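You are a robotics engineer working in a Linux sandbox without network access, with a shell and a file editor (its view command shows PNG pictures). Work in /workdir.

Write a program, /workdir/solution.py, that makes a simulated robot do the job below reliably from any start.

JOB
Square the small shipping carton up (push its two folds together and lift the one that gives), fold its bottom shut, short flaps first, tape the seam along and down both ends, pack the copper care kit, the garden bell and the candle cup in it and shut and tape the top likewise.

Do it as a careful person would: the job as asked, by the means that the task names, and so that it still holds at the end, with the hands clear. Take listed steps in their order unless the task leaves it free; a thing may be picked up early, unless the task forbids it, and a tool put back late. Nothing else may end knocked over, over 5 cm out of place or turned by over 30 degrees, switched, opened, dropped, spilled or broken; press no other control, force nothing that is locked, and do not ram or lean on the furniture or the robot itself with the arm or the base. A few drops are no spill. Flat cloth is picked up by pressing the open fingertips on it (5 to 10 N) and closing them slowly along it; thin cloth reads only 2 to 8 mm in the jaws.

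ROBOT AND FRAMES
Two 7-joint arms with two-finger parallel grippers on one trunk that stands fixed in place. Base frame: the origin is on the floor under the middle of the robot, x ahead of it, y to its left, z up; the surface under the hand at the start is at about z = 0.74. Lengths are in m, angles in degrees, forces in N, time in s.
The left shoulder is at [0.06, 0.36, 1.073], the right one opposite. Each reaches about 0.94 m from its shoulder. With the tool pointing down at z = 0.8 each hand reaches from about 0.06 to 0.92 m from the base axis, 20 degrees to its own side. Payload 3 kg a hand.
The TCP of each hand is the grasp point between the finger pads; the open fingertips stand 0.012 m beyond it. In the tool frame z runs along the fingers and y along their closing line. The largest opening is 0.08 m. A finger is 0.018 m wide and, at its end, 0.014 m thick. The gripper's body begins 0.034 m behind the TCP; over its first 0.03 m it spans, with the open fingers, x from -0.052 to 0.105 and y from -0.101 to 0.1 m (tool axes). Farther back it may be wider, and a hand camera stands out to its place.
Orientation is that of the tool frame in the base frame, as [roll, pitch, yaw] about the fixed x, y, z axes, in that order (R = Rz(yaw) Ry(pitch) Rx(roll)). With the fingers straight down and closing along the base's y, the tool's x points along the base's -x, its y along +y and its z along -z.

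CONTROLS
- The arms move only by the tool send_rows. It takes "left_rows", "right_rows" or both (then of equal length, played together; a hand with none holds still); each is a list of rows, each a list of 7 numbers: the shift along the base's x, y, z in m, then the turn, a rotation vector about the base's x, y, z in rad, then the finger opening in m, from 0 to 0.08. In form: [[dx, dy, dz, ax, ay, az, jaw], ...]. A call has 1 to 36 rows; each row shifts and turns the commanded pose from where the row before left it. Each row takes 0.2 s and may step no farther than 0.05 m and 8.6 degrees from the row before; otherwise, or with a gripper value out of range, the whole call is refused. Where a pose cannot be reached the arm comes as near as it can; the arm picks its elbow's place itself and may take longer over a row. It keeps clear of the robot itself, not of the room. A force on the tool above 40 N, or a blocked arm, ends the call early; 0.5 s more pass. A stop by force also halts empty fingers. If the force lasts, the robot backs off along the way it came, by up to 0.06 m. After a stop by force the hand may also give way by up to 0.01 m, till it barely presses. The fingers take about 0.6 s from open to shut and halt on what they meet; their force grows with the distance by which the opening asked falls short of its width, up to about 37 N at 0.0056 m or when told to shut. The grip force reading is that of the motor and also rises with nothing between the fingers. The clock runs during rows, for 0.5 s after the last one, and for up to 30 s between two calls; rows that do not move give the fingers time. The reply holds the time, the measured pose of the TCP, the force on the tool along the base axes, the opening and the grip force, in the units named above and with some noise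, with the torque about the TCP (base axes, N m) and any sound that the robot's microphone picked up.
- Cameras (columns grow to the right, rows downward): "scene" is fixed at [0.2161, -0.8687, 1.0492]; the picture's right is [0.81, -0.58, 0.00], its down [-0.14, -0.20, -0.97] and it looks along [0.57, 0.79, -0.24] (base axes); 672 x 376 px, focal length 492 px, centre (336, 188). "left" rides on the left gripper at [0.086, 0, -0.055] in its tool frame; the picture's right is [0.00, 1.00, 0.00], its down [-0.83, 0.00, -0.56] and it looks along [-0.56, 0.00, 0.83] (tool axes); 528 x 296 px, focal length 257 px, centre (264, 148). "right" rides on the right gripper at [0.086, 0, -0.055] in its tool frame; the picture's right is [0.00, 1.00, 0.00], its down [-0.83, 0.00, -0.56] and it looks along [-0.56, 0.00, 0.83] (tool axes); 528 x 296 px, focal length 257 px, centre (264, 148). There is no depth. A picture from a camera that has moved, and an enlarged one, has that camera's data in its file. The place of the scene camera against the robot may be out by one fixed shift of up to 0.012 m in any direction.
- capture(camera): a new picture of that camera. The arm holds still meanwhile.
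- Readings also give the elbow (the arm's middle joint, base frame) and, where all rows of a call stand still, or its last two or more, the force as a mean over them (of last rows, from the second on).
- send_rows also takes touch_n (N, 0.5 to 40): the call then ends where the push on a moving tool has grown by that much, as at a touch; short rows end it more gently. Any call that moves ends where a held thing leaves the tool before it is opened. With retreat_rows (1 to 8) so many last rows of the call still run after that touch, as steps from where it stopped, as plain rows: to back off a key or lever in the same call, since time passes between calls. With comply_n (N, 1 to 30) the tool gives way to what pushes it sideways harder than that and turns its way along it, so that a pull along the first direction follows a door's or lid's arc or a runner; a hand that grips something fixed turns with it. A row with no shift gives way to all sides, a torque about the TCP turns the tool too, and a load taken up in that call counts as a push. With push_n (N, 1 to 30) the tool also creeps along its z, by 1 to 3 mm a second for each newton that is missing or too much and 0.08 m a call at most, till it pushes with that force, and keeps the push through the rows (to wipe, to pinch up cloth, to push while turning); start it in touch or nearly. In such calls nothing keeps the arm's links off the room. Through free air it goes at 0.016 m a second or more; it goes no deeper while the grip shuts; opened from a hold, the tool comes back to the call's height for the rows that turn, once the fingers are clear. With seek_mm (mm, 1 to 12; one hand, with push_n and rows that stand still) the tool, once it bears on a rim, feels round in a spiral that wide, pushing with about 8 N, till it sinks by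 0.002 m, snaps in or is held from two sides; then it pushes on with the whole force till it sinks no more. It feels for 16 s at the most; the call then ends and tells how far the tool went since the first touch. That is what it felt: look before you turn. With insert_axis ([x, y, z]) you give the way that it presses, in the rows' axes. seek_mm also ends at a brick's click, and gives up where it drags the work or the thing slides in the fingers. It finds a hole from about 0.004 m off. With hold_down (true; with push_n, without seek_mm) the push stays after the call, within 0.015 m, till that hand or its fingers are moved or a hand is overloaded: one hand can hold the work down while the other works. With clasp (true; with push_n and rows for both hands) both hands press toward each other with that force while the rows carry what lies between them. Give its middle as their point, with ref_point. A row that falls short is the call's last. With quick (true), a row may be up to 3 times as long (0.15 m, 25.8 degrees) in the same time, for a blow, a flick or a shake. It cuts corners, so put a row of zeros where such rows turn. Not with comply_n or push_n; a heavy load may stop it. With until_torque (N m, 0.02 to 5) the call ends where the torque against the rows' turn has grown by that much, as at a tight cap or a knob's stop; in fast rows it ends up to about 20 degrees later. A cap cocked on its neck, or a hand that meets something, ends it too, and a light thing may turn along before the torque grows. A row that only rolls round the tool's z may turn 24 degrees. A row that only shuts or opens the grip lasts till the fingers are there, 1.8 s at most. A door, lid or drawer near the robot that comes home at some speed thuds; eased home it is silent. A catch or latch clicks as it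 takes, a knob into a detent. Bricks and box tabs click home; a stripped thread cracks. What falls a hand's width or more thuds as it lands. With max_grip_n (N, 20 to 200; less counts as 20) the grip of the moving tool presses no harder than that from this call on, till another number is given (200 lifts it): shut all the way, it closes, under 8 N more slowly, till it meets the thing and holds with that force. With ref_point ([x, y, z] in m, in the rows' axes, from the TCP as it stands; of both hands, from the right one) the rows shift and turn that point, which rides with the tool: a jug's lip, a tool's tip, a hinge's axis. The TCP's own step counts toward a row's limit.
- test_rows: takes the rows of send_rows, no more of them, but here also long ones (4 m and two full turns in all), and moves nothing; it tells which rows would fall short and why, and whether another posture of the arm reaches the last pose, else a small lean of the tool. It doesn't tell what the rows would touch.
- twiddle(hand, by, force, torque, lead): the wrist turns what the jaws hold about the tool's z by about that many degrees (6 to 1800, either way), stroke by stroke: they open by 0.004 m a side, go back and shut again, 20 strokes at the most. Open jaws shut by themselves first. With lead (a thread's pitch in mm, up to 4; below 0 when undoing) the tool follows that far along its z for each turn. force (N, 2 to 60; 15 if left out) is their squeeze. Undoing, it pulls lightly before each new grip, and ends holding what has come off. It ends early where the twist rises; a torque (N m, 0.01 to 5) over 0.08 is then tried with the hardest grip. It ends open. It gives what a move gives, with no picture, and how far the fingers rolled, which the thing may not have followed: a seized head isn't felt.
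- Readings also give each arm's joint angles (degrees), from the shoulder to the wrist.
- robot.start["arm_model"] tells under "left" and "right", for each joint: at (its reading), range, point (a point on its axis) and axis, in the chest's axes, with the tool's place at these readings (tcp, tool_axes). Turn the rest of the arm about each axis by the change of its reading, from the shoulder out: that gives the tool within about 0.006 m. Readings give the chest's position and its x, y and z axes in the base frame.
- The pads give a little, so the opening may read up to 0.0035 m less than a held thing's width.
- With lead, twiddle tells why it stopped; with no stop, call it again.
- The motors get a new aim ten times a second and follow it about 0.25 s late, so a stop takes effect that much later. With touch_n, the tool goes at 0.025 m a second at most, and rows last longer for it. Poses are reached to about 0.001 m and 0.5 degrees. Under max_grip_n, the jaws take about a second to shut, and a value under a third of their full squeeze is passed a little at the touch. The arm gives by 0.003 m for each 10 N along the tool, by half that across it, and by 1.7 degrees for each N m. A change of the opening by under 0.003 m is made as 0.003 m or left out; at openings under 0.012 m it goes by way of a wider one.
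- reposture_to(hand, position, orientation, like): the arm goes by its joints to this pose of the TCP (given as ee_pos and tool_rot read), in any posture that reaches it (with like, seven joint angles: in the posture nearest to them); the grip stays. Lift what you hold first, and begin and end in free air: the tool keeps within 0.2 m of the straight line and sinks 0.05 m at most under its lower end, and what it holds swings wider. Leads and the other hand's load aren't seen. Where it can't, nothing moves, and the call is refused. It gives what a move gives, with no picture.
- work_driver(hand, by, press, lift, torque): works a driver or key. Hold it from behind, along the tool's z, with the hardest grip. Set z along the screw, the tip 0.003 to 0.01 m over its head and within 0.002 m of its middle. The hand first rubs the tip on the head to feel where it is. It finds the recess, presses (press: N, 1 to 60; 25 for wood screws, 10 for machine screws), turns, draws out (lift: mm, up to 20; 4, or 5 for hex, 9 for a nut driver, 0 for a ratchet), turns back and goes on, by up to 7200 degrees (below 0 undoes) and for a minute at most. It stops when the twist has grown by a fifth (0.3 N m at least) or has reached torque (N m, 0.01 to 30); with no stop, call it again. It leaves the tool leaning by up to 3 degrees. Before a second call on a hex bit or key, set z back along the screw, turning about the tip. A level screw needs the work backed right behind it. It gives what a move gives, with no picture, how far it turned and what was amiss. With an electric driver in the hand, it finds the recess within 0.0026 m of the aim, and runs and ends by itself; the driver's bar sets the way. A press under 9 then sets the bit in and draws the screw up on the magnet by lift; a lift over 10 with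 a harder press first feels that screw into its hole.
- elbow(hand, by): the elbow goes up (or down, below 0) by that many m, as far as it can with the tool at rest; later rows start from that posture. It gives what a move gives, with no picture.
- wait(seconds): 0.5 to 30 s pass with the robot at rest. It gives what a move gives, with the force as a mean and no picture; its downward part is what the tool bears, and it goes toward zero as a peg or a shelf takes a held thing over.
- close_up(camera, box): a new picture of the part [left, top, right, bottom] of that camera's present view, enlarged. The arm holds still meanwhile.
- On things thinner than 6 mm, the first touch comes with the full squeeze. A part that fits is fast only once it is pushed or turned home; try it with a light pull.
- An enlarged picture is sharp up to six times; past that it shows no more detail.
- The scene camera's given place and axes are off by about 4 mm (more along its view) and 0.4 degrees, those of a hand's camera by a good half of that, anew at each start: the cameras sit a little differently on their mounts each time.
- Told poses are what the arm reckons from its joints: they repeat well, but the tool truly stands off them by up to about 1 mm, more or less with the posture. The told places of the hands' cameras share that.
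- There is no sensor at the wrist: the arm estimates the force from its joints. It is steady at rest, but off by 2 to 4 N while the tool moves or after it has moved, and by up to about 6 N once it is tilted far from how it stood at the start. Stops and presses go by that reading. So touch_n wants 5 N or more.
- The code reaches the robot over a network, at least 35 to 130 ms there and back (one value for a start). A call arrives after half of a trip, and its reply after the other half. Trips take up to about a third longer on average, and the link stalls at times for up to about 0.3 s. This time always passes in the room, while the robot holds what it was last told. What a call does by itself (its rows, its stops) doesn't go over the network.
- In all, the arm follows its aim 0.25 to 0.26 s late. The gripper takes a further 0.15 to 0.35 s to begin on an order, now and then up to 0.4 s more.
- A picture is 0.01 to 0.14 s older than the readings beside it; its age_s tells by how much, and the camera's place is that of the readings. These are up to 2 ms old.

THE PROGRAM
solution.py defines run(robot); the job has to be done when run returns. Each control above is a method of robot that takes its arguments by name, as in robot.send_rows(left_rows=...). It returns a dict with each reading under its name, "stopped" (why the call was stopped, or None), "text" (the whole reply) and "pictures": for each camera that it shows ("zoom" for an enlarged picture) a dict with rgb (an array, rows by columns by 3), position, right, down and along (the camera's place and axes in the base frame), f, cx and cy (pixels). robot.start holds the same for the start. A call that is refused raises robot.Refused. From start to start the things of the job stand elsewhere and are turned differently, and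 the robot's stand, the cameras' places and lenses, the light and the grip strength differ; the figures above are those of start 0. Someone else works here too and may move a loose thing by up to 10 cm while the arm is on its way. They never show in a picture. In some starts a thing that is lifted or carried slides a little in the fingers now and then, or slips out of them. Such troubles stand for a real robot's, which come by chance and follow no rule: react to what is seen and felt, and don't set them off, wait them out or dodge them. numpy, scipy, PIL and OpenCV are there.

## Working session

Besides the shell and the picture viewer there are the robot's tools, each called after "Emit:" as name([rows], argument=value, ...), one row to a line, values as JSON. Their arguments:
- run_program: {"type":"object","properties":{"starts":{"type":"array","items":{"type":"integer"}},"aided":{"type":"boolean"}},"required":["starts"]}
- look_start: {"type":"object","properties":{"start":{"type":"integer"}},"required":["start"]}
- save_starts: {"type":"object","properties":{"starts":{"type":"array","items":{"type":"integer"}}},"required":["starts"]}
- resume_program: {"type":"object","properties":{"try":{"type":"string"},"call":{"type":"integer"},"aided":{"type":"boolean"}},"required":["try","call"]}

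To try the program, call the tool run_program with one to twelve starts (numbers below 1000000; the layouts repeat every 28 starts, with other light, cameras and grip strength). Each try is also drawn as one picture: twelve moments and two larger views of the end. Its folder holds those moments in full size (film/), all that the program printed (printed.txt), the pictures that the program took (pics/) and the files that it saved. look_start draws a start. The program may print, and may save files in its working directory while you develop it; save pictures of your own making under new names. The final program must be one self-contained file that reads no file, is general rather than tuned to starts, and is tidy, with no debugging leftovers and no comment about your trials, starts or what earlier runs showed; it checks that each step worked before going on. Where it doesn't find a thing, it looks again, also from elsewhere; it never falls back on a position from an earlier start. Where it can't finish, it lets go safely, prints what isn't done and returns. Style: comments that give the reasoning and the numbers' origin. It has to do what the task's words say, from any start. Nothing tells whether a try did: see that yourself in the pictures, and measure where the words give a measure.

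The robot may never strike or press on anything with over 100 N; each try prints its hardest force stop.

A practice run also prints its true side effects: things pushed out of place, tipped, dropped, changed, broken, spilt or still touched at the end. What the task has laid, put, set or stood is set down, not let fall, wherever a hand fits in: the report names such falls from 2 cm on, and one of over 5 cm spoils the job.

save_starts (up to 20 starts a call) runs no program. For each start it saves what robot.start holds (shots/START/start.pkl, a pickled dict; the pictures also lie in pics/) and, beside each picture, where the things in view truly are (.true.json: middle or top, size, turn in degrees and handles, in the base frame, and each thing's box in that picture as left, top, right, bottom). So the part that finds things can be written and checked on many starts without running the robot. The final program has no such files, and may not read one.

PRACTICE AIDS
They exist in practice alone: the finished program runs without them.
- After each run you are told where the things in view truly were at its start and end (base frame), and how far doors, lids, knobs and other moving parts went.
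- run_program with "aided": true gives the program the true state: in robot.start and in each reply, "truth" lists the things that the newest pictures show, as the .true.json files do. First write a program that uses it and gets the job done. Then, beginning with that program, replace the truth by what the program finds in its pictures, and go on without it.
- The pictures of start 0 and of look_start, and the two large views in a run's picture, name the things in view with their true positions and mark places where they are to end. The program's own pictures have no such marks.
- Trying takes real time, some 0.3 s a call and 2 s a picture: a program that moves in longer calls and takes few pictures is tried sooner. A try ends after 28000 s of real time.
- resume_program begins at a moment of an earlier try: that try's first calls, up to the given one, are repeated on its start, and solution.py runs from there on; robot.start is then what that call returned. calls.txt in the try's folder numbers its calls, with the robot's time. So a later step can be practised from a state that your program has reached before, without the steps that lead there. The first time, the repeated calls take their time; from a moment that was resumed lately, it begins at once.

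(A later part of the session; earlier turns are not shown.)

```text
truly, at the start (base frame, m): small shipping carton middle [0.686, -0.186, 0.742], turned -65.0 degrees; copper care kit middle [0.888, 0.166, 0.756], turned 173.0 degrees; small shipping carton inside top [0.64, -0.206, 0.818], turned -65.0 degrees; garden bell middle [0.72, 0.054, 0.765], turned 139.0 degrees; candle cup middle [0.665, 0.185, 0.759], turned -45.0 degrees; small shipping carton back bottom flap middle [0.663, -0.361, 0.751], turned to 0.0 degrees (shut 90.0, open 0.0); small shipping carton front bottom flap middle [0.6, -0.225, 0.742], turned to 0.0 degrees (shut 90.0, open 0.0); small shipping carton left bottom flap middle [0.589, -0.191, 0.748], turned to 0.0 degrees (shut 90.0, open 0.0); small shipping carton right bottom flap middle [0.681, -0.391, 0.744], turned to -0.0 degrees (shut 90.0, open 0.0); small shipping carton back wall middle [0.748, -0.322, 0.751], turned to 178.0 degrees (shut 90.0, open 0.0); small shipping carton left wall middle [0.671, -0.154, 0.748], turned to 2.0 degrees (shut 90.0, open 0.0); small shipping carton right wall middle [0.763, -0.354, 0.744], turned to 2.0 degrees (shut 90.0, open 0.0); small shipping carton back top flap middle [0.833, -0.283, 0.751], turned to 0.0 degrees (shut 90.0, open 0.0); small shipping carton front top flap middle [0.771, -0.146, 0.742], turned to 0.0 degrees (shut 90.0, open 0.0); small shipping carton left top flap middle [0.753, -0.116, 0.748], turned to 0.0 degrees (shut 90.0, open 0.0)
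truly, at the end (base frame, m): small shipping carton middle [0.686, -0.186, 0.742], turned -65.0 degrees; copper care kit middle [0.888, 0.166, 0.756], turned 173.0 degrees; small shipping carton inside top [0.64, -0.206, 0.818], turned -65.0 degrees; garden bell middle [0.72, 0.054, 0.765], turned 139.0 degrees; candle cup middle [0.665, 0.185, 0.759], turned -45.0 degrees
truly, parts that move: small shipping carton back bottom flap turns from 90 (shut) to 0 (open) degrees: 0 at the start, 0 to 0 on the way, 0 at the end; small shipping carton front bottom flap turns from 90 (shut) to 0 (open) degrees: 0 at the start, 0 to 0 on the way, 0 at the end; small shipping carton left bottom flap turns from 90 (shut) to 0 (open) degrees: 0 at the start, 0 to 0 on the way, 0 at the end; small shipping carton right bottom flap turns from 90 (shut) to 0 (open) degrees: -0 at the start, -0 to -0 on the way, -0 at the end; small shipping carton back wall turns from 90 (shut) to 0 (open) degrees: 178 at the start, 178 to 178 on the way, 178 at the end; small shipping carton left wall turns from 90 (shut) to 0 (open) degrees: 2 at the start, 2 to 2 on the way, 2 at the end; small shipping carton right wall turns from 90 (shut) to 0 (open) degrees: 2 at the start, 2 to 2 on the way, 2 at the end; small shipping carton back top flap turns from 90 (shut) to 0 (open) degrees: 0 at the start, 0 to 0 on the way, 0 at the end
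[2] ov L p=(0.5970 0.1000 1.1493) e=(-0.4 -0.0 -0.8) eR=0.3 F=(0.9 0.3 1.7) T=(0.10 0.02 0.11) g=0.08 q=(16 14 9 86 3 91 25)
[2] ov R p=(0.5980 -0.4194 1.1496) e=(0.6 0.6 -0.5) eR=0.3 F=(0.6 -0.6 0.1) T=(-0.14 0.23 -0.23) g=0.08 q=(-2 4 -4 100 -1 88 -6)
[3] a L p=(0.6230 0.2797 1.0853) e=(-0.7 -0.3 0.1) eR=0.1 F=(1.0 -1.5 1.3) T=(0.32 0.04 0.10) g=0.08 q=(6 11 2 101 1 81 7)
[3] a R p=(0.6574 -0.2438 0.9439) e=(0.2 -0.5 1.1) eR=0.4 F=(-0.5 -0.7 0.1) T=(-0.36 -0.04 -0.01) g=0.08 q=(8 22 2 107 1 57 20)
[7] b R p=(0.7600 -0.3438 0.9929) e=(0.7 -0.6 0.4) eR=0.2 F=(-0.6 0.9 0.1) T=(-0.18 0.03 0.00) g=0.08 q=(-11 31 16 88 -14 61 -106)
   NOTE left hand out of reach, approached as far as the arm can: row 12 (row 12: the arm is stretched; short by 0.037 m and 1.0 degrees)
[11] c L p=(0.6493 -0.1508 0.9721) e=(0.0 0.0 0.0) eR=0.0 F=(1.9 0.6 0.3) T=(0.15 0.09 0.11) g=0.08 q=(37 67 9 26 -2 93 49)
[11] c R p=(0.6598 -0.5635 1.0322) e=(0.0 0.0 0.0) eR=0.0 F=(-0.1 -0.9 0.1) T=(-0.10 0.03 -0.18) g=0.08 q=(-14 23 -3 91 -4 76 -32)
   NOTE left hand out of reach, approached as far as the arm can: row 1 (row 1: the arm is stretched; short by 0.007 m and 5.0 degrees)
[12] d L p=(0.6494 -0.1496 0.9717) e=(0.0 0.0 0.0) eR=0.0 F=(1.2 -0.2 1.7) T=(0.18 -0.07 0.07) g=0.08 q=(37 67 9 27 -3 92 46)
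[14] home L p=(0.5368 0.0727 1.2001) e=(1.1 0.7 -0.7) eR=0.6 F=(1.7 -0.5 1.2) T=(0.11 -0.01 0.05) g=0.08 q=(18 -4 12 106 3 74 -21)
[14] home R p=(0.5366 -0.2719 1.2010) e=(0.9 0.1 0.2) eR=0.3 F=(-0.1 -1.4 -1.3) T=(0.06 0.15 0.00) g=0.08 q=(-1 -16 9 118 6 75 -44)

start 15: the program ran to its end; ended at 15 s after 16 calls; force stops 0; side effects: none; picture: runs/049_start15/film.png
truly, at the start (base frame, m): small shipping carton middle [0.716, -0.172, 0.742], turned -113.0 degrees; copper care kit middle [0.702, 0.065, 0.756], turned -130.0 degrees; small shipping carton inside top [0.671, -0.153, 0.818], turned -113.0 degrees; garden bell middle [0.879, -0.043, 0.765], turned 36.0 degrees; candle cup middle [0.664, 0.196, 0.759], turned -12.0 degrees; small shipping carton back bottom flap middle [0.571, -0.273, 0.751], turned to 0.0 degrees (shut 90.0, open 0.0); small shipping carton right bottom flap middle [0.561, -0.307, 0.744], turned to -0.0 degrees (shut 90.0, open 0.0); small shipping carton back wall middle [0.658, -0.31, 0.751], turned to 178.0 degrees (shut 90.0, open 0.0); small shipping carton back top flap middle [0.744, -0.347, 0.751], turned to 0.0 degrees (shut 90.0, open 0.0); small shipping carton front bottom flap middle [0.63, -0.135, 0.742], turned to 0.0 degrees (shut 90.0, open 0.0); small shipping carton left bottom flap middle [0.647, -0.105, 0.748], turned to 0.0 degrees (shut 90.0, open 0.0); small shipping carton left wall middle [0.73, -0.14, 0.748], turned to 2.0 degrees (shut 90.0, open 0.0); small shipping carton front top flap middle [0.803, -0.209, 0.742], turned to 0.0 degrees (shut 90.0, open 0.0); small shipping carton left top flap middle [0.813, -0.175, 0.748], turned to 0.0 degrees (shut 90.0, open 0.0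)
truly, at the end (base frame, m): small shipping carton middle [0.716, -0.172, 0.742], turned -113.0 degrees; copper care kit middle [0.702, 0.065, 0.756], turned -130.0 degrees; small shipping carton inside top [0.671, -0.153, 0.818], turned -113.0 degrees; garden bell middle [0.879, -0.043, 0.765], turned 36.0 degrees; candle cup middle [0.664, 0.196, 0.759], turned -12.0 degrees
truly, parts that move: small shipping carton back bottom flap turns from 90 (shut) to 0 (open) degrees: 0 at the start, 0 to 0 on the way, 0 at the end; small shipping carton right bottom flap turns from 90 (shut) to 0 (open) degrees: -0 at the start, -0 to -0 on the way, -0 at the end; small shipping carton back wall turns from 90 (shut) to 0 (open) degrees: 178 at the start, 178 to 178 on the way, 178 at the end; small shipping carton back top flap turns from 90 (shut) to 0 (open) degrees: 0 at the start, 0 to 0 on the way, 0 at the end; small shipping carton front bottom flap turns from 90 (shut) to 0 (open) degrees: 0 at the start, 0 to 0 on the way, 0 at the end; small shipping carton left bottom flap turns from 90 (shut) to 0 (open) degrees: 0 at the start, 0 to 0 on the way, 0 at the end; small shipping carton left wall turns from 90 (shut) to 0 (open) degrees: 2 at the start, 2 to 2 on the way, 2 at the end; small shipping carton front top flap turns from 90 (shut) to 0 (open) degrees: 0 at the start, 0 to 0 on the way, 0 at the end
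[1] ov L p=(0.5976 0.1004 1.1503) e=(0.2 0.4 0.2) eR=0.3 F=(2.3 0.5 1.4) T=(-0.13 0.18 -0.14) g=0.0801 q=(16 14 10 86 2 90 25)
[1] ov R p=(0.5972 -0.4200 1.1506) e=(-0.2 0.0 0.5) eR=0.3 F=(-0.3 1.8 -0.2) T=(-0.24 0.06 0.01) g=0.0801 q=(-5 4 -1 100 -1 88 -6)
[3] a L p=(0.6232 0.2792 1.0862) e=(-0.5 -0.8 1.0) eR=0.1 F=(1.4 -1.0 -0.1) T=(0.02 0.01 -0.07) g=0.0801 q=(5 10 2 101 1 81 7)
[3] a R p=(0.6253 -0.2307 0.9432) e=(-0.9 -0.3 0.4) eR=0.1 F=(-0.4 0.3 0.2) T=(-0.04 0.14 -0.01) g=0.0801 q=(6 17 6 115 1 54 22)
[7] b R p=(0.7278 -0.3306 0.9932) e=(-0.5 -0.4 0.7) eR=0.3 F=(-1.5 -0.6 -0.2) T=(0.01 0.12 -0.04) g=0.0801 q=(-12 25 18 97 -14 58 -104)
   NOTE left hand out of reach, approached as far as the arm can: row 13 (row 13: the arm is stretched; short by 0.032 m and 1.0 degrees)
[11] c L p=(0.6265 -0.1829 0.9616) e=(0.0 0.0 0.0) eR=0.0 F=(2.4 0.3 -1.2) T=(-0.02 0.24 -0.09) g=0.0801 q=(40 69 9 24 -3 91 52)
[11] c R p=(0.6486 -0.5825 1.0358) e=(0.0 0.0 0.0) eR=0.0 F=(0.9 1.4 -0.5) T=(-0.13 0.31 0.03) g=0.0801 q=(-17 22 -3 91 -4 77 -27)
   NOTE left hand out of reach, approached as far as the arm can: row 1 (row 1: the arm is stretched; short by 0.006 m and 6.0 degrees)
[11] d L p=(0.6267 -0.1816 0.9614) e=(0.0 0.0 0.0) eR=0.0 F=(1.3 -0.5 -0.7) T=(0.05 0.00 -0.04) g=0.0801 q=(40 69 9 24 -3 92 50)
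[14] home L p=(0.5354 0.0716 1.1999) e=(-0.3 -0.4 -0.9) eR=0.4 F=(1.3 -0.5 -1.2) T=(-0.03 0.08 0.00) g=0.0801 q=(19 -4 11 106 3 74 -21)
[14] home R p=(0.5357 -0.2720 1.2004) e=(0.0 0.0 -0.4) eR=0.2 F=(0.8 -1.1 -0.3) T=(0.02 0.28 0.14) g=0.0801 q=(-2 -17 10 118 6 75 -44)

start 17: the program ran to its end; ended at 15 s after 16 calls; force stops 0; side effects: none; picture: runs/049_start17/film.png
truly, at the start (base frame, m): small shipping carton middle [0.648, -0.185, 0.742], turned -97.0 degrees; copper care kit middle [0.732, 0.086, 0.756], turned 4.0 degrees; small shipping carton inside top [0.599, -0.179, 0.818], turned -97.0 degrees; garden bell middle [0.688, -0.007, 0.765], turned 62.0 degrees; candle cup middle [0.722, 0.187, 0.759], turned -130.0 degrees; small shipping carton back wall middle [0.63, -0.334, 0.751], turned to 178.0 degrees (shut 90.0, open 0.0); small shipping carton back bottom flap middle [0.537, -0.323, 0.751], turned to 0.0 degrees (shut 90.0, open 0.0); small shipping carton back top flap middle [0.723, -0.345, 0.751], turned to 0.0 degrees (shut 90.0, open 0.0); small shipping carton left wall middle [0.652, -0.15, 0.748], turned to 2.0 degrees (shut 90.0, open 0.0); small shipping carton front bottom flap middle [0.555, -0.174, 0.742], turned to 0.0 degrees (shut 90.0, open 0.0); small shipping carton front top flap middle [0.741, -0.197, 0.742], turned to 0.0 degrees (shut 90.0, open 0.0); small shipping carton left bottom flap middle [0.563, -0.139, 0.748], turned to 0.0 degrees (shut 90.0, open 0.0); small shipping carton left top flap middle [0.742, -0.161, 0.748], turned to 0.0 degrees (shut 90.0, open 0.0)
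truly, at the end (base frame, m): small shipping carton middle [0.648, -0.185, 0.742], turned -97.0 degrees; copper care kit middle [0.732, 0.086, 0.756], turned 4.0 degrees; small shipping carton inside top [0.599, -0.179, 0.818], turned -97.0 degrees; garden bell middle [0.688, -0.007, 0.765], turned 62.0 degrees; candle cup middle [0.722, 0.187, 0.759], turned -130.0 degrees
truly, parts that move: small shipping carton back wall turns from 90 (shut) to 0 (open) degrees: 178 at the start, 178 to 178 on the way, 178 at the end; small shipping carton back bottom flap turns from 90 (shut) to 0 (open) degrees: 0 at the start, 0 to 0 on the way, 0 at the end; small shipping carton back top flap turns from 90 (shut) to 0 (open) degrees: 0 at the start, 0 to 0 on the way, 0 at the end; small shipping carton left wall turns from 90 (shut) to 0 (open) degrees: 2 at the start, 2 to 2 on the way, 2 at the end; small shipping carton front bottom flap turns from 90 (shut) to 0 (open) degrees: 0 at the start, 0 to 0 on the way, 0 at the end; small shipping carton front top flap turns from 90 (shut) to 0 (open) degrees: 0 at the start, 0 to 0 on the way, 0 at the end; small shipping carton left bottom flap turns from 90 (shut) to 0 (open) degrees: 0 at the start, 0 to 0 on the way, 0 at the end; small shipping carton left top flap turns from 90 (shut) to 0 (open) degrees: 0 at the start, 0 to 0 on the way, 0 at the end
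[1] ov L p=(0.5972 0.0992 1.1499) e=(-0.2 -0.8 -0.2) eR=0.3 F=(-0.9 -2.6 0.1) T=(0.26 -0.09 -0.08) g=0.08 q=(17 14 8 86 3 90 25)
[1] ov R p=(0.5971 -0.4196 1.1503) e=(-0.3 0.4 0.2) eR=0.3 F=(-0.9 -0.9 -0.4) T=(0.22 -0.14 -0.06) g=0.08 q=(-2 4 -4 100 -1 88 -6)
[3] a L p=(0.6237 0.2795 1.0855) e=(0.0 -0.5 0.3) eR=0.1 F=(-2.6 -1.7 -0.4) T=(0.15 -0.31 -0.01) g=0.08 q=(6 11 1 101 1 81 7)
[3] a R p=(0.5776 -0.2489 0.9435) e=(-0.8 -0.1 0.7) eR=0.2 F=(0.9 -1.4 -0.4) T=(0.19 -0.03 -0.09) g=0.08 q=(8 10 4 126 2 51 20)
[7] b R p=(0.6795 -0.3498 0.9930) e=(-1.0 -1.2 0.5) eR=0.3 F=(-0.1 -2.0 0.8) T=(0.27 -0.12 0.02) g=0.08 q=(-8 16 10 110 -9 53 -108)
   NOTE left hand out of reach, approached as far as the arm can: row 14 (row 14: the arm is stretched; short by 0.04 m and 1.0 degrees)
[11] c L p=(0.5811 -0.2319 0.9520) e=(0.0 0.0 0.0) eR=0.0 F=(0.5 -0.3 -0.3) T=(0.24 0.17 0.03) g=0.08 q=(45 71 10 22 -4 91 58)
[11] c R p=(0.6418 -0.6018 1.0386) e=(0.0 0.0 0.0) eR=0.0 F=(0.7 -0.2 -0.5) T=(0.10 -0.07 -0.03) g=0.08 q=(-13 23 -10 90 -1 78 -22)
   NOTE left hand out of reach, approached as far as the arm can: row 1 (row 1: the arm is stretched; short by 0.004 m and 3.0 degrees)
[12] d L p=(0.5835 -0.2266 0.9537) e=(0.0 0.0 0.0) eR=0.0 F=(-1.7 -2.6 0.0) T=(0.26 -0.18 -0.06) g=0.08 q=(44 67 9 29 -3 88 52)
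[15] home L p=(0.5360 0.0721 1.2017) e=(0.3 0.1 0.9) eR=0.0 F=(-1.5 -2.9 -0.4) T=(0.12 -0.12 -0.07) g=0.08 q=(23 -4 7 105 2 74 -20)
[15] home R p=(0.5354 -0.2716 1.2009) e=(-0.3 0.4 0.1) eR=0.4 F=(-0.6 0.3 -0.5) T=(-0.01 -0.26 -0.09) g=0.08 q=(4 -16 5 118 4 75 -43)

start 21: the program ran to its end; ended at 19 s after 16 calls; force stops 0; side effects: none; picture: runs/049_start21/film.png
truly, at the start (base frame, m): small shipping carton middle [0.694, -0.042, 0.742], turned -77.0 degrees; copper care kit middle [0.769, 0.205, 0.756], turned -148.0 degrees; small shipping carton inside top [0.646, -0.054, 0.818], turned -77.0 degrees; garden bell middle [0.892, 0.261, 0.765], turned 164.0 degrees; candle cup middle [0.641, 0.161, 0.759], turned 141.0 degrees; small shipping carton back bottom flap middle [0.637, -0.21, 0.751], turned to 0.0 degrees (shut 90.0, open 0.0); small shipping carton front bottom flap middle [0.603, -0.064, 0.742], turned to 0.0 degrees (shut 90.0, open 0.0); small shipping carton left bottom flap middle [0.598, -0.029, 0.748], turned to 0.0 degrees (shut 90.0, open 0.0); small shipping carton right bottom flap middle [0.649, -0.243, 0.744], turned to -0.0 degrees (shut 90.0, open 0.0); small shipping carton back wall middle [0.728, -0.188, 0.751], turned to 178.0 degrees (shut 90.0, open 0.0); small shipping carton left wall middle [0.686, -0.008, 0.748], turned to 2.0 degrees (shut 90.0, open 0.0); small shipping carton right wall middle [0.737, -0.222, 0.744], turned to 2.0 degrees (shut 90.0, open 0.0); small shipping carton back top flap middle [0.82, -0.166, 0.751], turned to 0.0 degrees (shut 90.0, open 0.0); small shipping carton left top flap middle [0.773, 0.013, 0.748], turned to 0.0 degrees (shut 90.0, open 0.0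); small shipping carton front top flap middle [0.785, -0.021, 0.742], turned to 0.0 degrees (shut 90.0, open 0.0); small shipping carton right top flap middle [0.824, -0.201, 0.744], turned to -0.0 degrees (shut 90.0, open 0.0)
truly, at the end (base frame, m): small shipping carton middle [0.694, -0.042, 0.742], turned -77.0 degrees; copper care kit middle [0.769, 0.205, 0.756], turned -148.0 degrees; small shipping carton inside top [0.646, -0.054, 0.818], turned -77.0 degrees; garden bell middle [0.892, 0.261, 0.765], turned 164.0 degrees; candle cup middle [0.641, 0.161, 0.759], turned 141.0 degrees
truly, parts that move: small shipping carton back bottom flap turns from 90 (shut) to 0 (open) degrees: 0 at the start, 0 to 0 on the way, 0 at the end; small shipping carton front bottom flap turns from 90 (shut) to 0 (open) degrees: 0 at the start, 0 to 0 on the way, 0 at the end; small shipping carton left bottom flap turns from 90 (shut) to 0 (open) degrees: 0 at the start, 0 to 0 on the way, 0 at the end; small shipping carton right bottom flap turns from 90 (shut) to 0 (open) degrees: -0 at the start, -0 to -0 on the way, -0 at the end; small shipping carton back wall turns from 90 (shut) to 0 (open) degrees: 178 at the start, 178 to 178 on the way, 178 at the end; small shipping carton left wall turns from 90 (shut) to 0 (open) degrees: 2 at the start, 2 to 2 on the way, 2 at the end; small shipping carton right wall turns from 90 (shut) to 0 (open) degrees: 2 at the start, 2 to 2 on the way, 2 at the end; small shipping carton back top flap turns from 90 (shut) to 0 (open) degrees: 0 at the start, 0 to 0 on the way, 0 at the end
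[2] ov L p=(0.5962 0.0998 1.1504) e=(-1.2 -0.2 0.3) eR=0.3 F=(0.0 -0.5 -0.6) T=(0.43 -0.03 -0.23) g=0.0801 q=(17 14 9 86 3 90 25)
[2] ov R p=(0.5969 -0.4205 1.1512) e=(-0.5 -0.5 1.1) eR=0.4 F=(-0.2 1.1 0.2) T=(0.21 0.06 -0.16) g=0.0801 q=(3 4 -10 100 -0 88 -6)
[4] a L p=(0.6232 0.2792 1.0858) e=(-0.5 -0.8 0.6) eR=0.1 F=(-1.7 -1.9 0.1) T=(0.31 -0.30 -0.02) g=0.0801 q=(6 10 2 101 1 81 7)
[4] a R p=(0.6503 -0.1059 0.9431) e=(-0.1 -1.5 0.3) eR=0.3 F=(-0.6 -0.8 -0.3) T=(-0.01 -0.01 -0.22) g=0.0801 q=(21 27 2 99 3 59 32)
[8] b R p=(0.7523 -0.2049 0.9926) e=(-0.2 -0.6 0.1) eR=0.4 F=(-1.0 0.6 0.2) T=(-0.02 -0.02 -0.03) g=0.0801 q=(0 33 17 84 -15 64 -94)
[12] c L p=(0.6509 -0.1255 0.9429) e=(0.5 0.2 0.1) eR=0.3 F=(0.5 -0.6 -2.2) T=(0.29 -0.02 -0.01) g=0.0801 q=(33 53 9 56 -2 76 49)
[12] c R p=(0.6424 -0.6002 1.0385) e=(-0.0 -0.2 -0.4) eR=0.3 F=(-0.5 0.5 -1.3) T=(0.19 0.07 -0.17) g=0.0801 q=(-14 23 -8 90 -1 78 -22)
[16] d L p=(0.7533 -0.0246 0.9930) e=(0.8 1.3 0.5) eR=0.4 F=(-1.3 1.2 0.4) T=(0.04 -0.37 0.08) g=0.0801 q=(23 61 18 36 -20 85 -80)
[19] home L p=(0.5362 0.0712 1.2002) e=(0.5 -0.8 -0.6) eR=0.3 F=(1.5 -0.7 1.1) T=(0.26 0.13 0.05) g=0.0801 q=(11 -4 19 106 3 74 -21)
[19] home R p=(0.5356 -0.2749 1.2005) e=(-0.1 -2.9 -0.3) eR=0.0 F=(0.3 2.0 1.1) T=(-0.12 0.07 0.02) g=0.0801 q=(2 -17 6 118 5 75 -43)

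start 22: the program ran to its end; ended at 15 s after 16 calls; force stops 0; side effects: none; picture: runs/049_start22/film.png
truly, at the start (base frame, m): small shipping carton middle [0.72, -0.118, 0.742], turned -84.0 degrees; copper care kit middle [0.812, 0.212, 0.756], turned -77.0 degrees; small shipping carton inside top [0.671, -0.123, 0.818], turned -84.0 degrees; garden bell middle [0.645, 0.044, 0.765], turned -82.0 degrees; candle cup middle [0.613, 0.189, 0.759], turned -146.0 degrees; small shipping carton back bottom flap middle [0.643, -0.277, 0.751], turned to 0.0 degrees (shut 90.0, open 0.0); small shipping carton right bottom flap middle [0.65, -0.311, 0.744], turned to -0.0 degrees (shut 90.0, open 0.0); small shipping carton back wall middle [0.736, -0.267, 0.751], turned to 178.0 degrees (shut 90.0, open 0.0); small shipping carton right wall middle [0.74, -0.302, 0.744], turned to 2.0 degrees (shut 90.0, open 0.0); small shipping carton front bottom flap middle [0.627, -0.128, 0.742], turned to 0.0 degrees (shut 90.0, open 0.0); red tape gun middle [0.7, -0.458, 0.769], turned 11.0 degrees; small shipping carton left bottom flap middle [0.627, -0.093, 0.748], turned to 0.0 degrees (shut 90.0, open 0.0); small shipping carton left wall middle [0.717, -0.083, 0.748], turned to 2.0 degrees (shut 90.0, open 0.0); small shipping carton back top flap middle [0.829, -0.257, 0.751], turned to 0.0 degrees (shut 90.0, open 0.0); small shipping carton front top flap middle [0.814, -0.108, 0.742], turned to 0.0 degrees (shut 90.0, open 0.0); small shipping carton left top flap middle [0.806, -0.074, 0.748], turned to 0.0 degrees (shut 90.0, open 0.0)
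truly, at the end (base frame, m): small shipping carton middle [0.72, -0.118, 0.742], turned -84.0 degrees; copper care kit middle [0.812, 0.212, 0.756], turned -77.0 degrees; small shipping carton inside top [0.671, -0.123, 0.818], turned -84.0 degrees; garden bell middle [0.645, 0.044, 0.765], turned -82.0 degrees; candle cup middle [0.613, 0.189, 0.759], turned -146.0 degrees
truly, parts that move: small shipping carton back bottom flap turns from 90 (shut) to 0 (open) degrees: 0 at the start, 0 to 0 on the way, 0 at the end; small shipping carton right bottom flap turns from 90 (shut) to 0 (open) degrees: -0 at the start, -0 to -0 on the way, -0 at the end; small shipping carton back wall turns from 90 (shut) to 0 (open) degrees: 178 at the start, 178 to 178 on the way, 178 at the end; small shipping carton right wall turns from 90 (shut) to 0 (open) degrees: 2 at the start, 2 to 2 on the way, 2 at the end; small shipping carton front bottom flap turns from 90 (shut) to 0 (open) degrees: 0 at the start, 0 to 0 on the way, 0 at the end; small shipping carton left bottom flap turns from 90 (shut) to 0 (open) degrees: 0 at the start, 0 to 0 on the way, 0 at the end; small shipping carton left wall turns from 90 (shut) to 0 (open) degrees: 2 at the start, 2 to 2 on the way, 2 at the end; small shipping carton back top flap turns from 90 (shut) to 0 (open) degrees: 0 at the start, 0 to 0 on the way, 0 at the end
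[2] ov L p=(0.5975 0.0995 1.1498) e=(0.1 -0.5 -0.3) eR=0.1 F=(0.8 -1.2 -1.2) T=(0.08 0.26 -0.13) g=0.0799 q=(14 14 12 86 2 90 25)
[2] ov R p=(0.5973 -0.4209 1.1501) e=(-0.1 -0.9 -0.0) eR=0.3 F=(-1.6 2.4 0.3) T=(-0.40 0.04 0.12) g=0.0799 q=(-2 4 -5 100 -1 88 -6)
[4] a L p=(0.6236 0.2795 1.0855) e=(-0.1 -0.5 0.3) eR=0.2 F=(0.2 -1.3 -0.4) T=(0.22 0.36 -0.15) g=0.0799 q=(3 11 5 101 1 81 8)
[4] a R p=(0.6671 -0.1827 0.9430) e=(-0.3 -0.8 0.2) eR=0.4 F=(-0.8 1.3 0.2) T=(-0.17 0.29 0.05) g=0.0799 q=(12 25 4 102 1 59 26)
[8] b R p=(0.7693 -0.2825 0.9926) e=(-0.1 -0.7 0.1) eR=0.3 F=(-2.3 1.0 0.4) T=(-0.25 0.02 0.10) g=0.0799 q=(-7 34 18 83 -16 64 -100)
   NOTE left hand out of reach, approached as far as the arm can: row 13 (row 13: the arm is stretched; short by 0.028 m and 1.0 degrees)
[11] c L p=(0.6605 -0.1424 0.9591) e=(0.0 0.0 0.0) eR=0.0 F=(0.6 -0.9 -0.6) T=(0.23 0.27 -0.02) g=0.0799 q=(36 68 10 27 -4 90 49)
[11] c R p=(0.6509 -0.5777 1.0359) e=(0.0 0.0 0.0) eR=0.0 F=(-1.1 0.8 0.5) T=(-0.08 0.21 0.04) g=0.0799 q=(-16 22 -4 91 -3 77 -26)
   NOTE left hand out of reach, approached as far as the arm can: row 1 (row 1: the arm is stretched; short by 0.007 m and 6.0 degrees)
[12] d L p=(0.6616 -0.1399 0.9607) e=(0.0 0.0 0.0) eR=0.0 F=(0.7 -0.9 -0.4) T=(0.24 0.20 -0.10) g=0.0799 q=(36 66 9 29 -3 90 46)
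[15] home L p=(0.5360 0.0725 1.1993) e=(0.3 0.5 -1.5) eR=0.5 F=(1.0 -1.5 0.4) T=(0.35 0.30 -0.04) g=0.0799 q=(21 -5 9 106 2 74 -20)
[15] home R p=(0.5354 -0.2720 1.2003) e=(-0.3 0.0 -0.5) eR=0.9 F=(-0.3 0.0 0.3) T=(-0.18 0.12 -0.05) g=0.0799 q=(-1 -17 9 118 5 75 -44)

start 25: the program crashed; ended at 2 s after 3 calls; force stops 0; side effects: none; picture: runs/049_start25/film.png
truly, at the start (base frame, m): copper care kit middle [0.639, 0.102, 0.756], turned 114.0 degrees; small shipping carton inside top [0.708, -0.151, 0.818], turned -132.0 degrees; garden bell middle [0.794, 0.042, 0.765], turned -24.0 degrees; candle cup middle [0.778, 0.179, 0.759], turned 85.0 degrees; small shipping carton back bottom flap middle [0.574, -0.231, 0.751], turned to 0.0 degrees (shut 90.0, open 0.0); small shipping carton back wall middle [0.643, -0.295, 0.751], turned to 178.0 degrees (shut 90.0, open 0.0); small shipping carton front bottom flap middle [0.675, -0.121, 0.742], turned to 0.0 degrees (shut 90.0, open 0.0); small shipping carton left bottom flap middle [0.702, -0.097, 0.748], turned to 0.0 degrees (shut 90.0, open 0.0); small shipping carton back top flap middle [0.713, -0.358, 0.751], turned to 0.0 degrees (shut 90.0, open 0.0); small shipping carton left wall middle [0.768, -0.158, 0.748], turned to 2.0 degrees (shut 90.0, open 0.0); small shipping carton front top flap middle [0.814, -0.247, 0.742], turned to 0.0 degrees (shut 90.0, open 0.0)
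truly, at the end (base frame, m): copper care kit middle [0.639, 0.102, 0.756], turned 114.0 degrees; small shipping carton inside top [0.708, -0.151, 0.818], turned -132.0 degrees; garden bell middle [0.794, 0.042, 0.765], turned -24.0 degrees; candle cup middle [0.778, 0.179, 0.759], turned 85.0 degrees; small shipping carton back top flap middle [0.713, -0.358, 0.751], turned to 0.0 degrees (shut 90.0, open 0.0); small shipping carton back wall middle [0.643, -0.295, 0.751], turned to 178.0 degrees (shut 90.0, open 0.0); small shipping carton back bottom flap middle [0.574, -0.231, 0.751], turned to 0.0 degrees (shut 90.0, open 0.0)
truly, parts that move: small shipping carton back bottom flap turns from 90 (shut) to 0 (open) degrees: 0 at the start, 0 to 0 on the way, 0 at the end; small shipping carton back wall turns from 90 (shut) to 0 (open) degrees: 178 at the start, 178 to 178 on the way, 178 at the end; small shipping carton front bottom flap turns from 90 (shut) to 0 (open) degrees: 0 at the start, 0 to 0 on the way, 0 at the end; small shipping carton left bottom flap turns from 90 (shut) to 0 (open) degrees: 0 at the start, 0 to 0 on the way, 0 at the end; small shipping carton back top flap turns from 90 (shut) to 0 (open) degrees: 0 at the start, 0 to 0 on the way, 0 at the end; small shipping carton left wall turns from 90 (shut) to 0 (open) degrees: 2 at the start, 2 to 2 on the way, 2 at the end; small shipping carton front top flap turns from 90 (shut) to 0 (open) degrees: 0 at the start, 0 to 0 on the way, 0 at the end
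[2] ov L p=(0.5973 0.0998 1.1504) e=(-0.1 -0.2 0.3) eR=0.4 F=(0.4 -0.3 0.0) T=(0.07 0.03 -0.05) g=0.08 q=(15 14 11 87 2 90 26)
[2] ov R p=(0.5974 -0.4197 1.1512) e=(0.0 0.3 1.1) eR=0.3 F=(-1.9 0.0 0.2) T=(0.10 -0.17 -0.13) g=0.08 q=(1 4 -7 100 -1 88 -6)
Traceback (most recent call last):
  File "solution.py", line 173, in run
    t=b.truth['c']; c=A(t['centre'])-rot(EZ,t['yaw']+180)@EX*0.075
      ~~~~~~~^^^^^
KeyError: 'c'

start 26: the program ran to its end; ended at 16 s after 16 calls; force stops 0; side effects: none; picture: runs/049_start26/film.png
truly, at the start (base frame, m): small shipping carton middle [0.722, -0.269, 0.742], turned -90.0 degrees; copper care kit middle [0.605, 0.007, 0.756], turned 9.0 degrees; small shipping carton inside top [0.672, -0.269, 0.818], turned -90.0 degrees; garden bell middle [0.713, 0.052, 0.765], turned 152.0 degrees; candle cup middle [0.714, -0.079, 0.759], turned 115.0 degrees; small shipping carton back bottom flap middle [0.627, -0.418, 0.751], turned to 0.0 degrees (shut 90.0, open 0.0); small shipping carton front bottom flap middle [0.628, -0.268, 0.742], turned to 0.0 degrees (shut 90.0, open 0.0); small shipping carton back wall middle [0.721, -0.419, 0.751], turned to 178.0 degrees (shut 90.0, open 0.0); small shipping carton left bottom flap middle [0.632, -0.233, 0.748], turned to 0.0 degrees (shut 90.0, open 0.0); small shipping carton left wall middle [0.722, -0.234, 0.748], turned to 2.0 degrees (shut 90.0, open 0.0); small shipping carton back top flap middle [0.815, -0.419, 0.751], turned to 0.0 degrees (shut 90.0, open 0.0); small shipping carton front top flap middle [0.815, -0.269, 0.742], turned to 0.0 degrees (shut 90.0, open 0.0); small shipping carton left top flap middle [0.812, -0.234, 0.748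], turned to 0.0 degrees (shut 90.0, open 0.0); red tape gun middle [0.711, -0.682, 0.769], turned -7.0 degrees
truly, at the end (base frame, m): small shipping carton middle [0.722, -0.269, 0.742], turned -90.0 degrees; copper care kit middle [0.605, 0.007, 0.756], turned 9.0 degrees; small shipping carton inside top [0.672, -0.269, 0.818], turned -90.0 degrees; garden bell middle [0.713, 0.052, 0.765], turned 152.0 degrees; candle cup middle [0.714, -0.079, 0.759], turned 115.0 degrees
truly, parts that move: small shipping carton back bottom flap turns from 90 (shut) to 0 (open) degrees: 0 at the start, 0 to 0 on the way, 0 at the end; small shipping carton front bottom flap turns from 90 (shut) to 0 (open) degrees: 0 at the start, 0 to 0 on the way, 0 at the end; small shipping carton back wall turns from 90 (shut) to 0 (open) degrees: 178 at the start, 178 to 178 on the way, 178 at the end; small shipping carton left bottom flap turns from 90 (shut) to 0 (open) degrees: 0 at the start, 0 to 0 on the way, 0 at the end; small shipping carton left wall turns from 90 (shut) to 0 (open) degrees: 2 at the start, 2 to 2 on the way, 2 at the end; small shipping carton back top flap turns from 90 (shut) to 0 (open) degrees: 0 at the start, 0 to 0 on the way, 0 at the end; small shipping carton front top flap turns from 90 (shut) to 0 (open) degrees: 0 at the start, 0 to 0 on the way, 0 at the end; small shipping carton left top flap turns from 90 (shut) to 0 (open) degrees: 0 at the start, 0 to 0 on the way, 0 at the end
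[2] ov L p=(0.5972 0.1003 1.1503) e=(-0.2 0.3 0.2) eR=0.3 F=(-0.4 0.5 0.2) T=(-0.22 0.08 0.10) g=0.0801 q=(21 14 4 87 4 90 24)
[2] ov R p=(0.5976 -0.4194 1.1501) e=(0.2 0.6 -0.0) eR=0.1 F=(-0.3 -0.4 -0.5) T=(-0.02 0.00 -0.03) g=0.0801 q=(-5 4 -1 100 -1 88 -6)
[4] a L p=(0.6237 0.2785 1.0854) e=(0.0 -1.5 0.2) eR=0.2 F=(-0.3 0.3 0.5) T=(-0.18 0.19 0.13) g=0.0801 q=(11 10 -3 101 2 81 7)
[4] a R p=(0.6612 -0.3346 0.9428) e=(-0.3 -1.3 -0.0) eR=0.1 F=(0.3 -1.6 -1.0) T=(0.24 -0.01 0.22) g=0.0801 q=(0 21 2 109 0 56 12)
[8] b R p=(0.7632 -0.4348 0.9927) e=(-0.4 -1.6 0.2) eR=0.3 F=(-1.2 -0.5 -0.7) T=(0.03 -0.06 0.11) g=0.0801 q=(-18 32 16 87 -14 61 -113)
   NOTE left hand out of reach, approached as far as the arm can: row 10 (row 10: the arm is stretched; short by 0.031 m and 1.0 degrees)
[11] c L p=(0.6481 -0.1444 0.9903) e=(0.0 0.0 0.0) eR=0.0 F=(-0.9 0.3 0.8) T=(-0.11 0.03 0.04) g=0.0801 q=(38 67 6 23 1 96 47)
[11] c R p=(0.6758 -0.5527 1.0248) e=(0.0 0.0 0.0) eR=0.0 F=(-0.7 -1.2 0.6) T=(0.11 -0.17 0.12) g=0.0801 q=(-16 24 1 91 -7 73 -46)
   NOTE left hand out of reach, approached as far as the arm can: row 1 (row 1: the arm is stretched; short by 0.011 m and 7.0 degrees)
[12] d L p=(0.6481 -0.1443 0.9906) e=(0.0 0.0 0.0) eR=0.0 F=(-0.2 -0.2 0.4) T=(-0.07 0.13 0.05) g=0.0801 q=(38 67 6 24 1 95 46)
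[16] home L p=(0.5350 0.0717 1.2000) e=(-0.7 -0.3 -0.8) eR=0.3 F=(-1.2 0.3 0.0) T=(-0.10 -0.01 0.09) g=0.0801 q=(23 -4 8 106 2 74 -20)
[16] home R p=(0.5369 -0.2734 1.2003) e=(1.2 -1.4 -0.5) eR=0.3 F=(-0.9 -1.2 0.1) T=(0.02 -0.13 0.01) g=0.0801 q=(-4 -16 12 118 7 75 -45)
```

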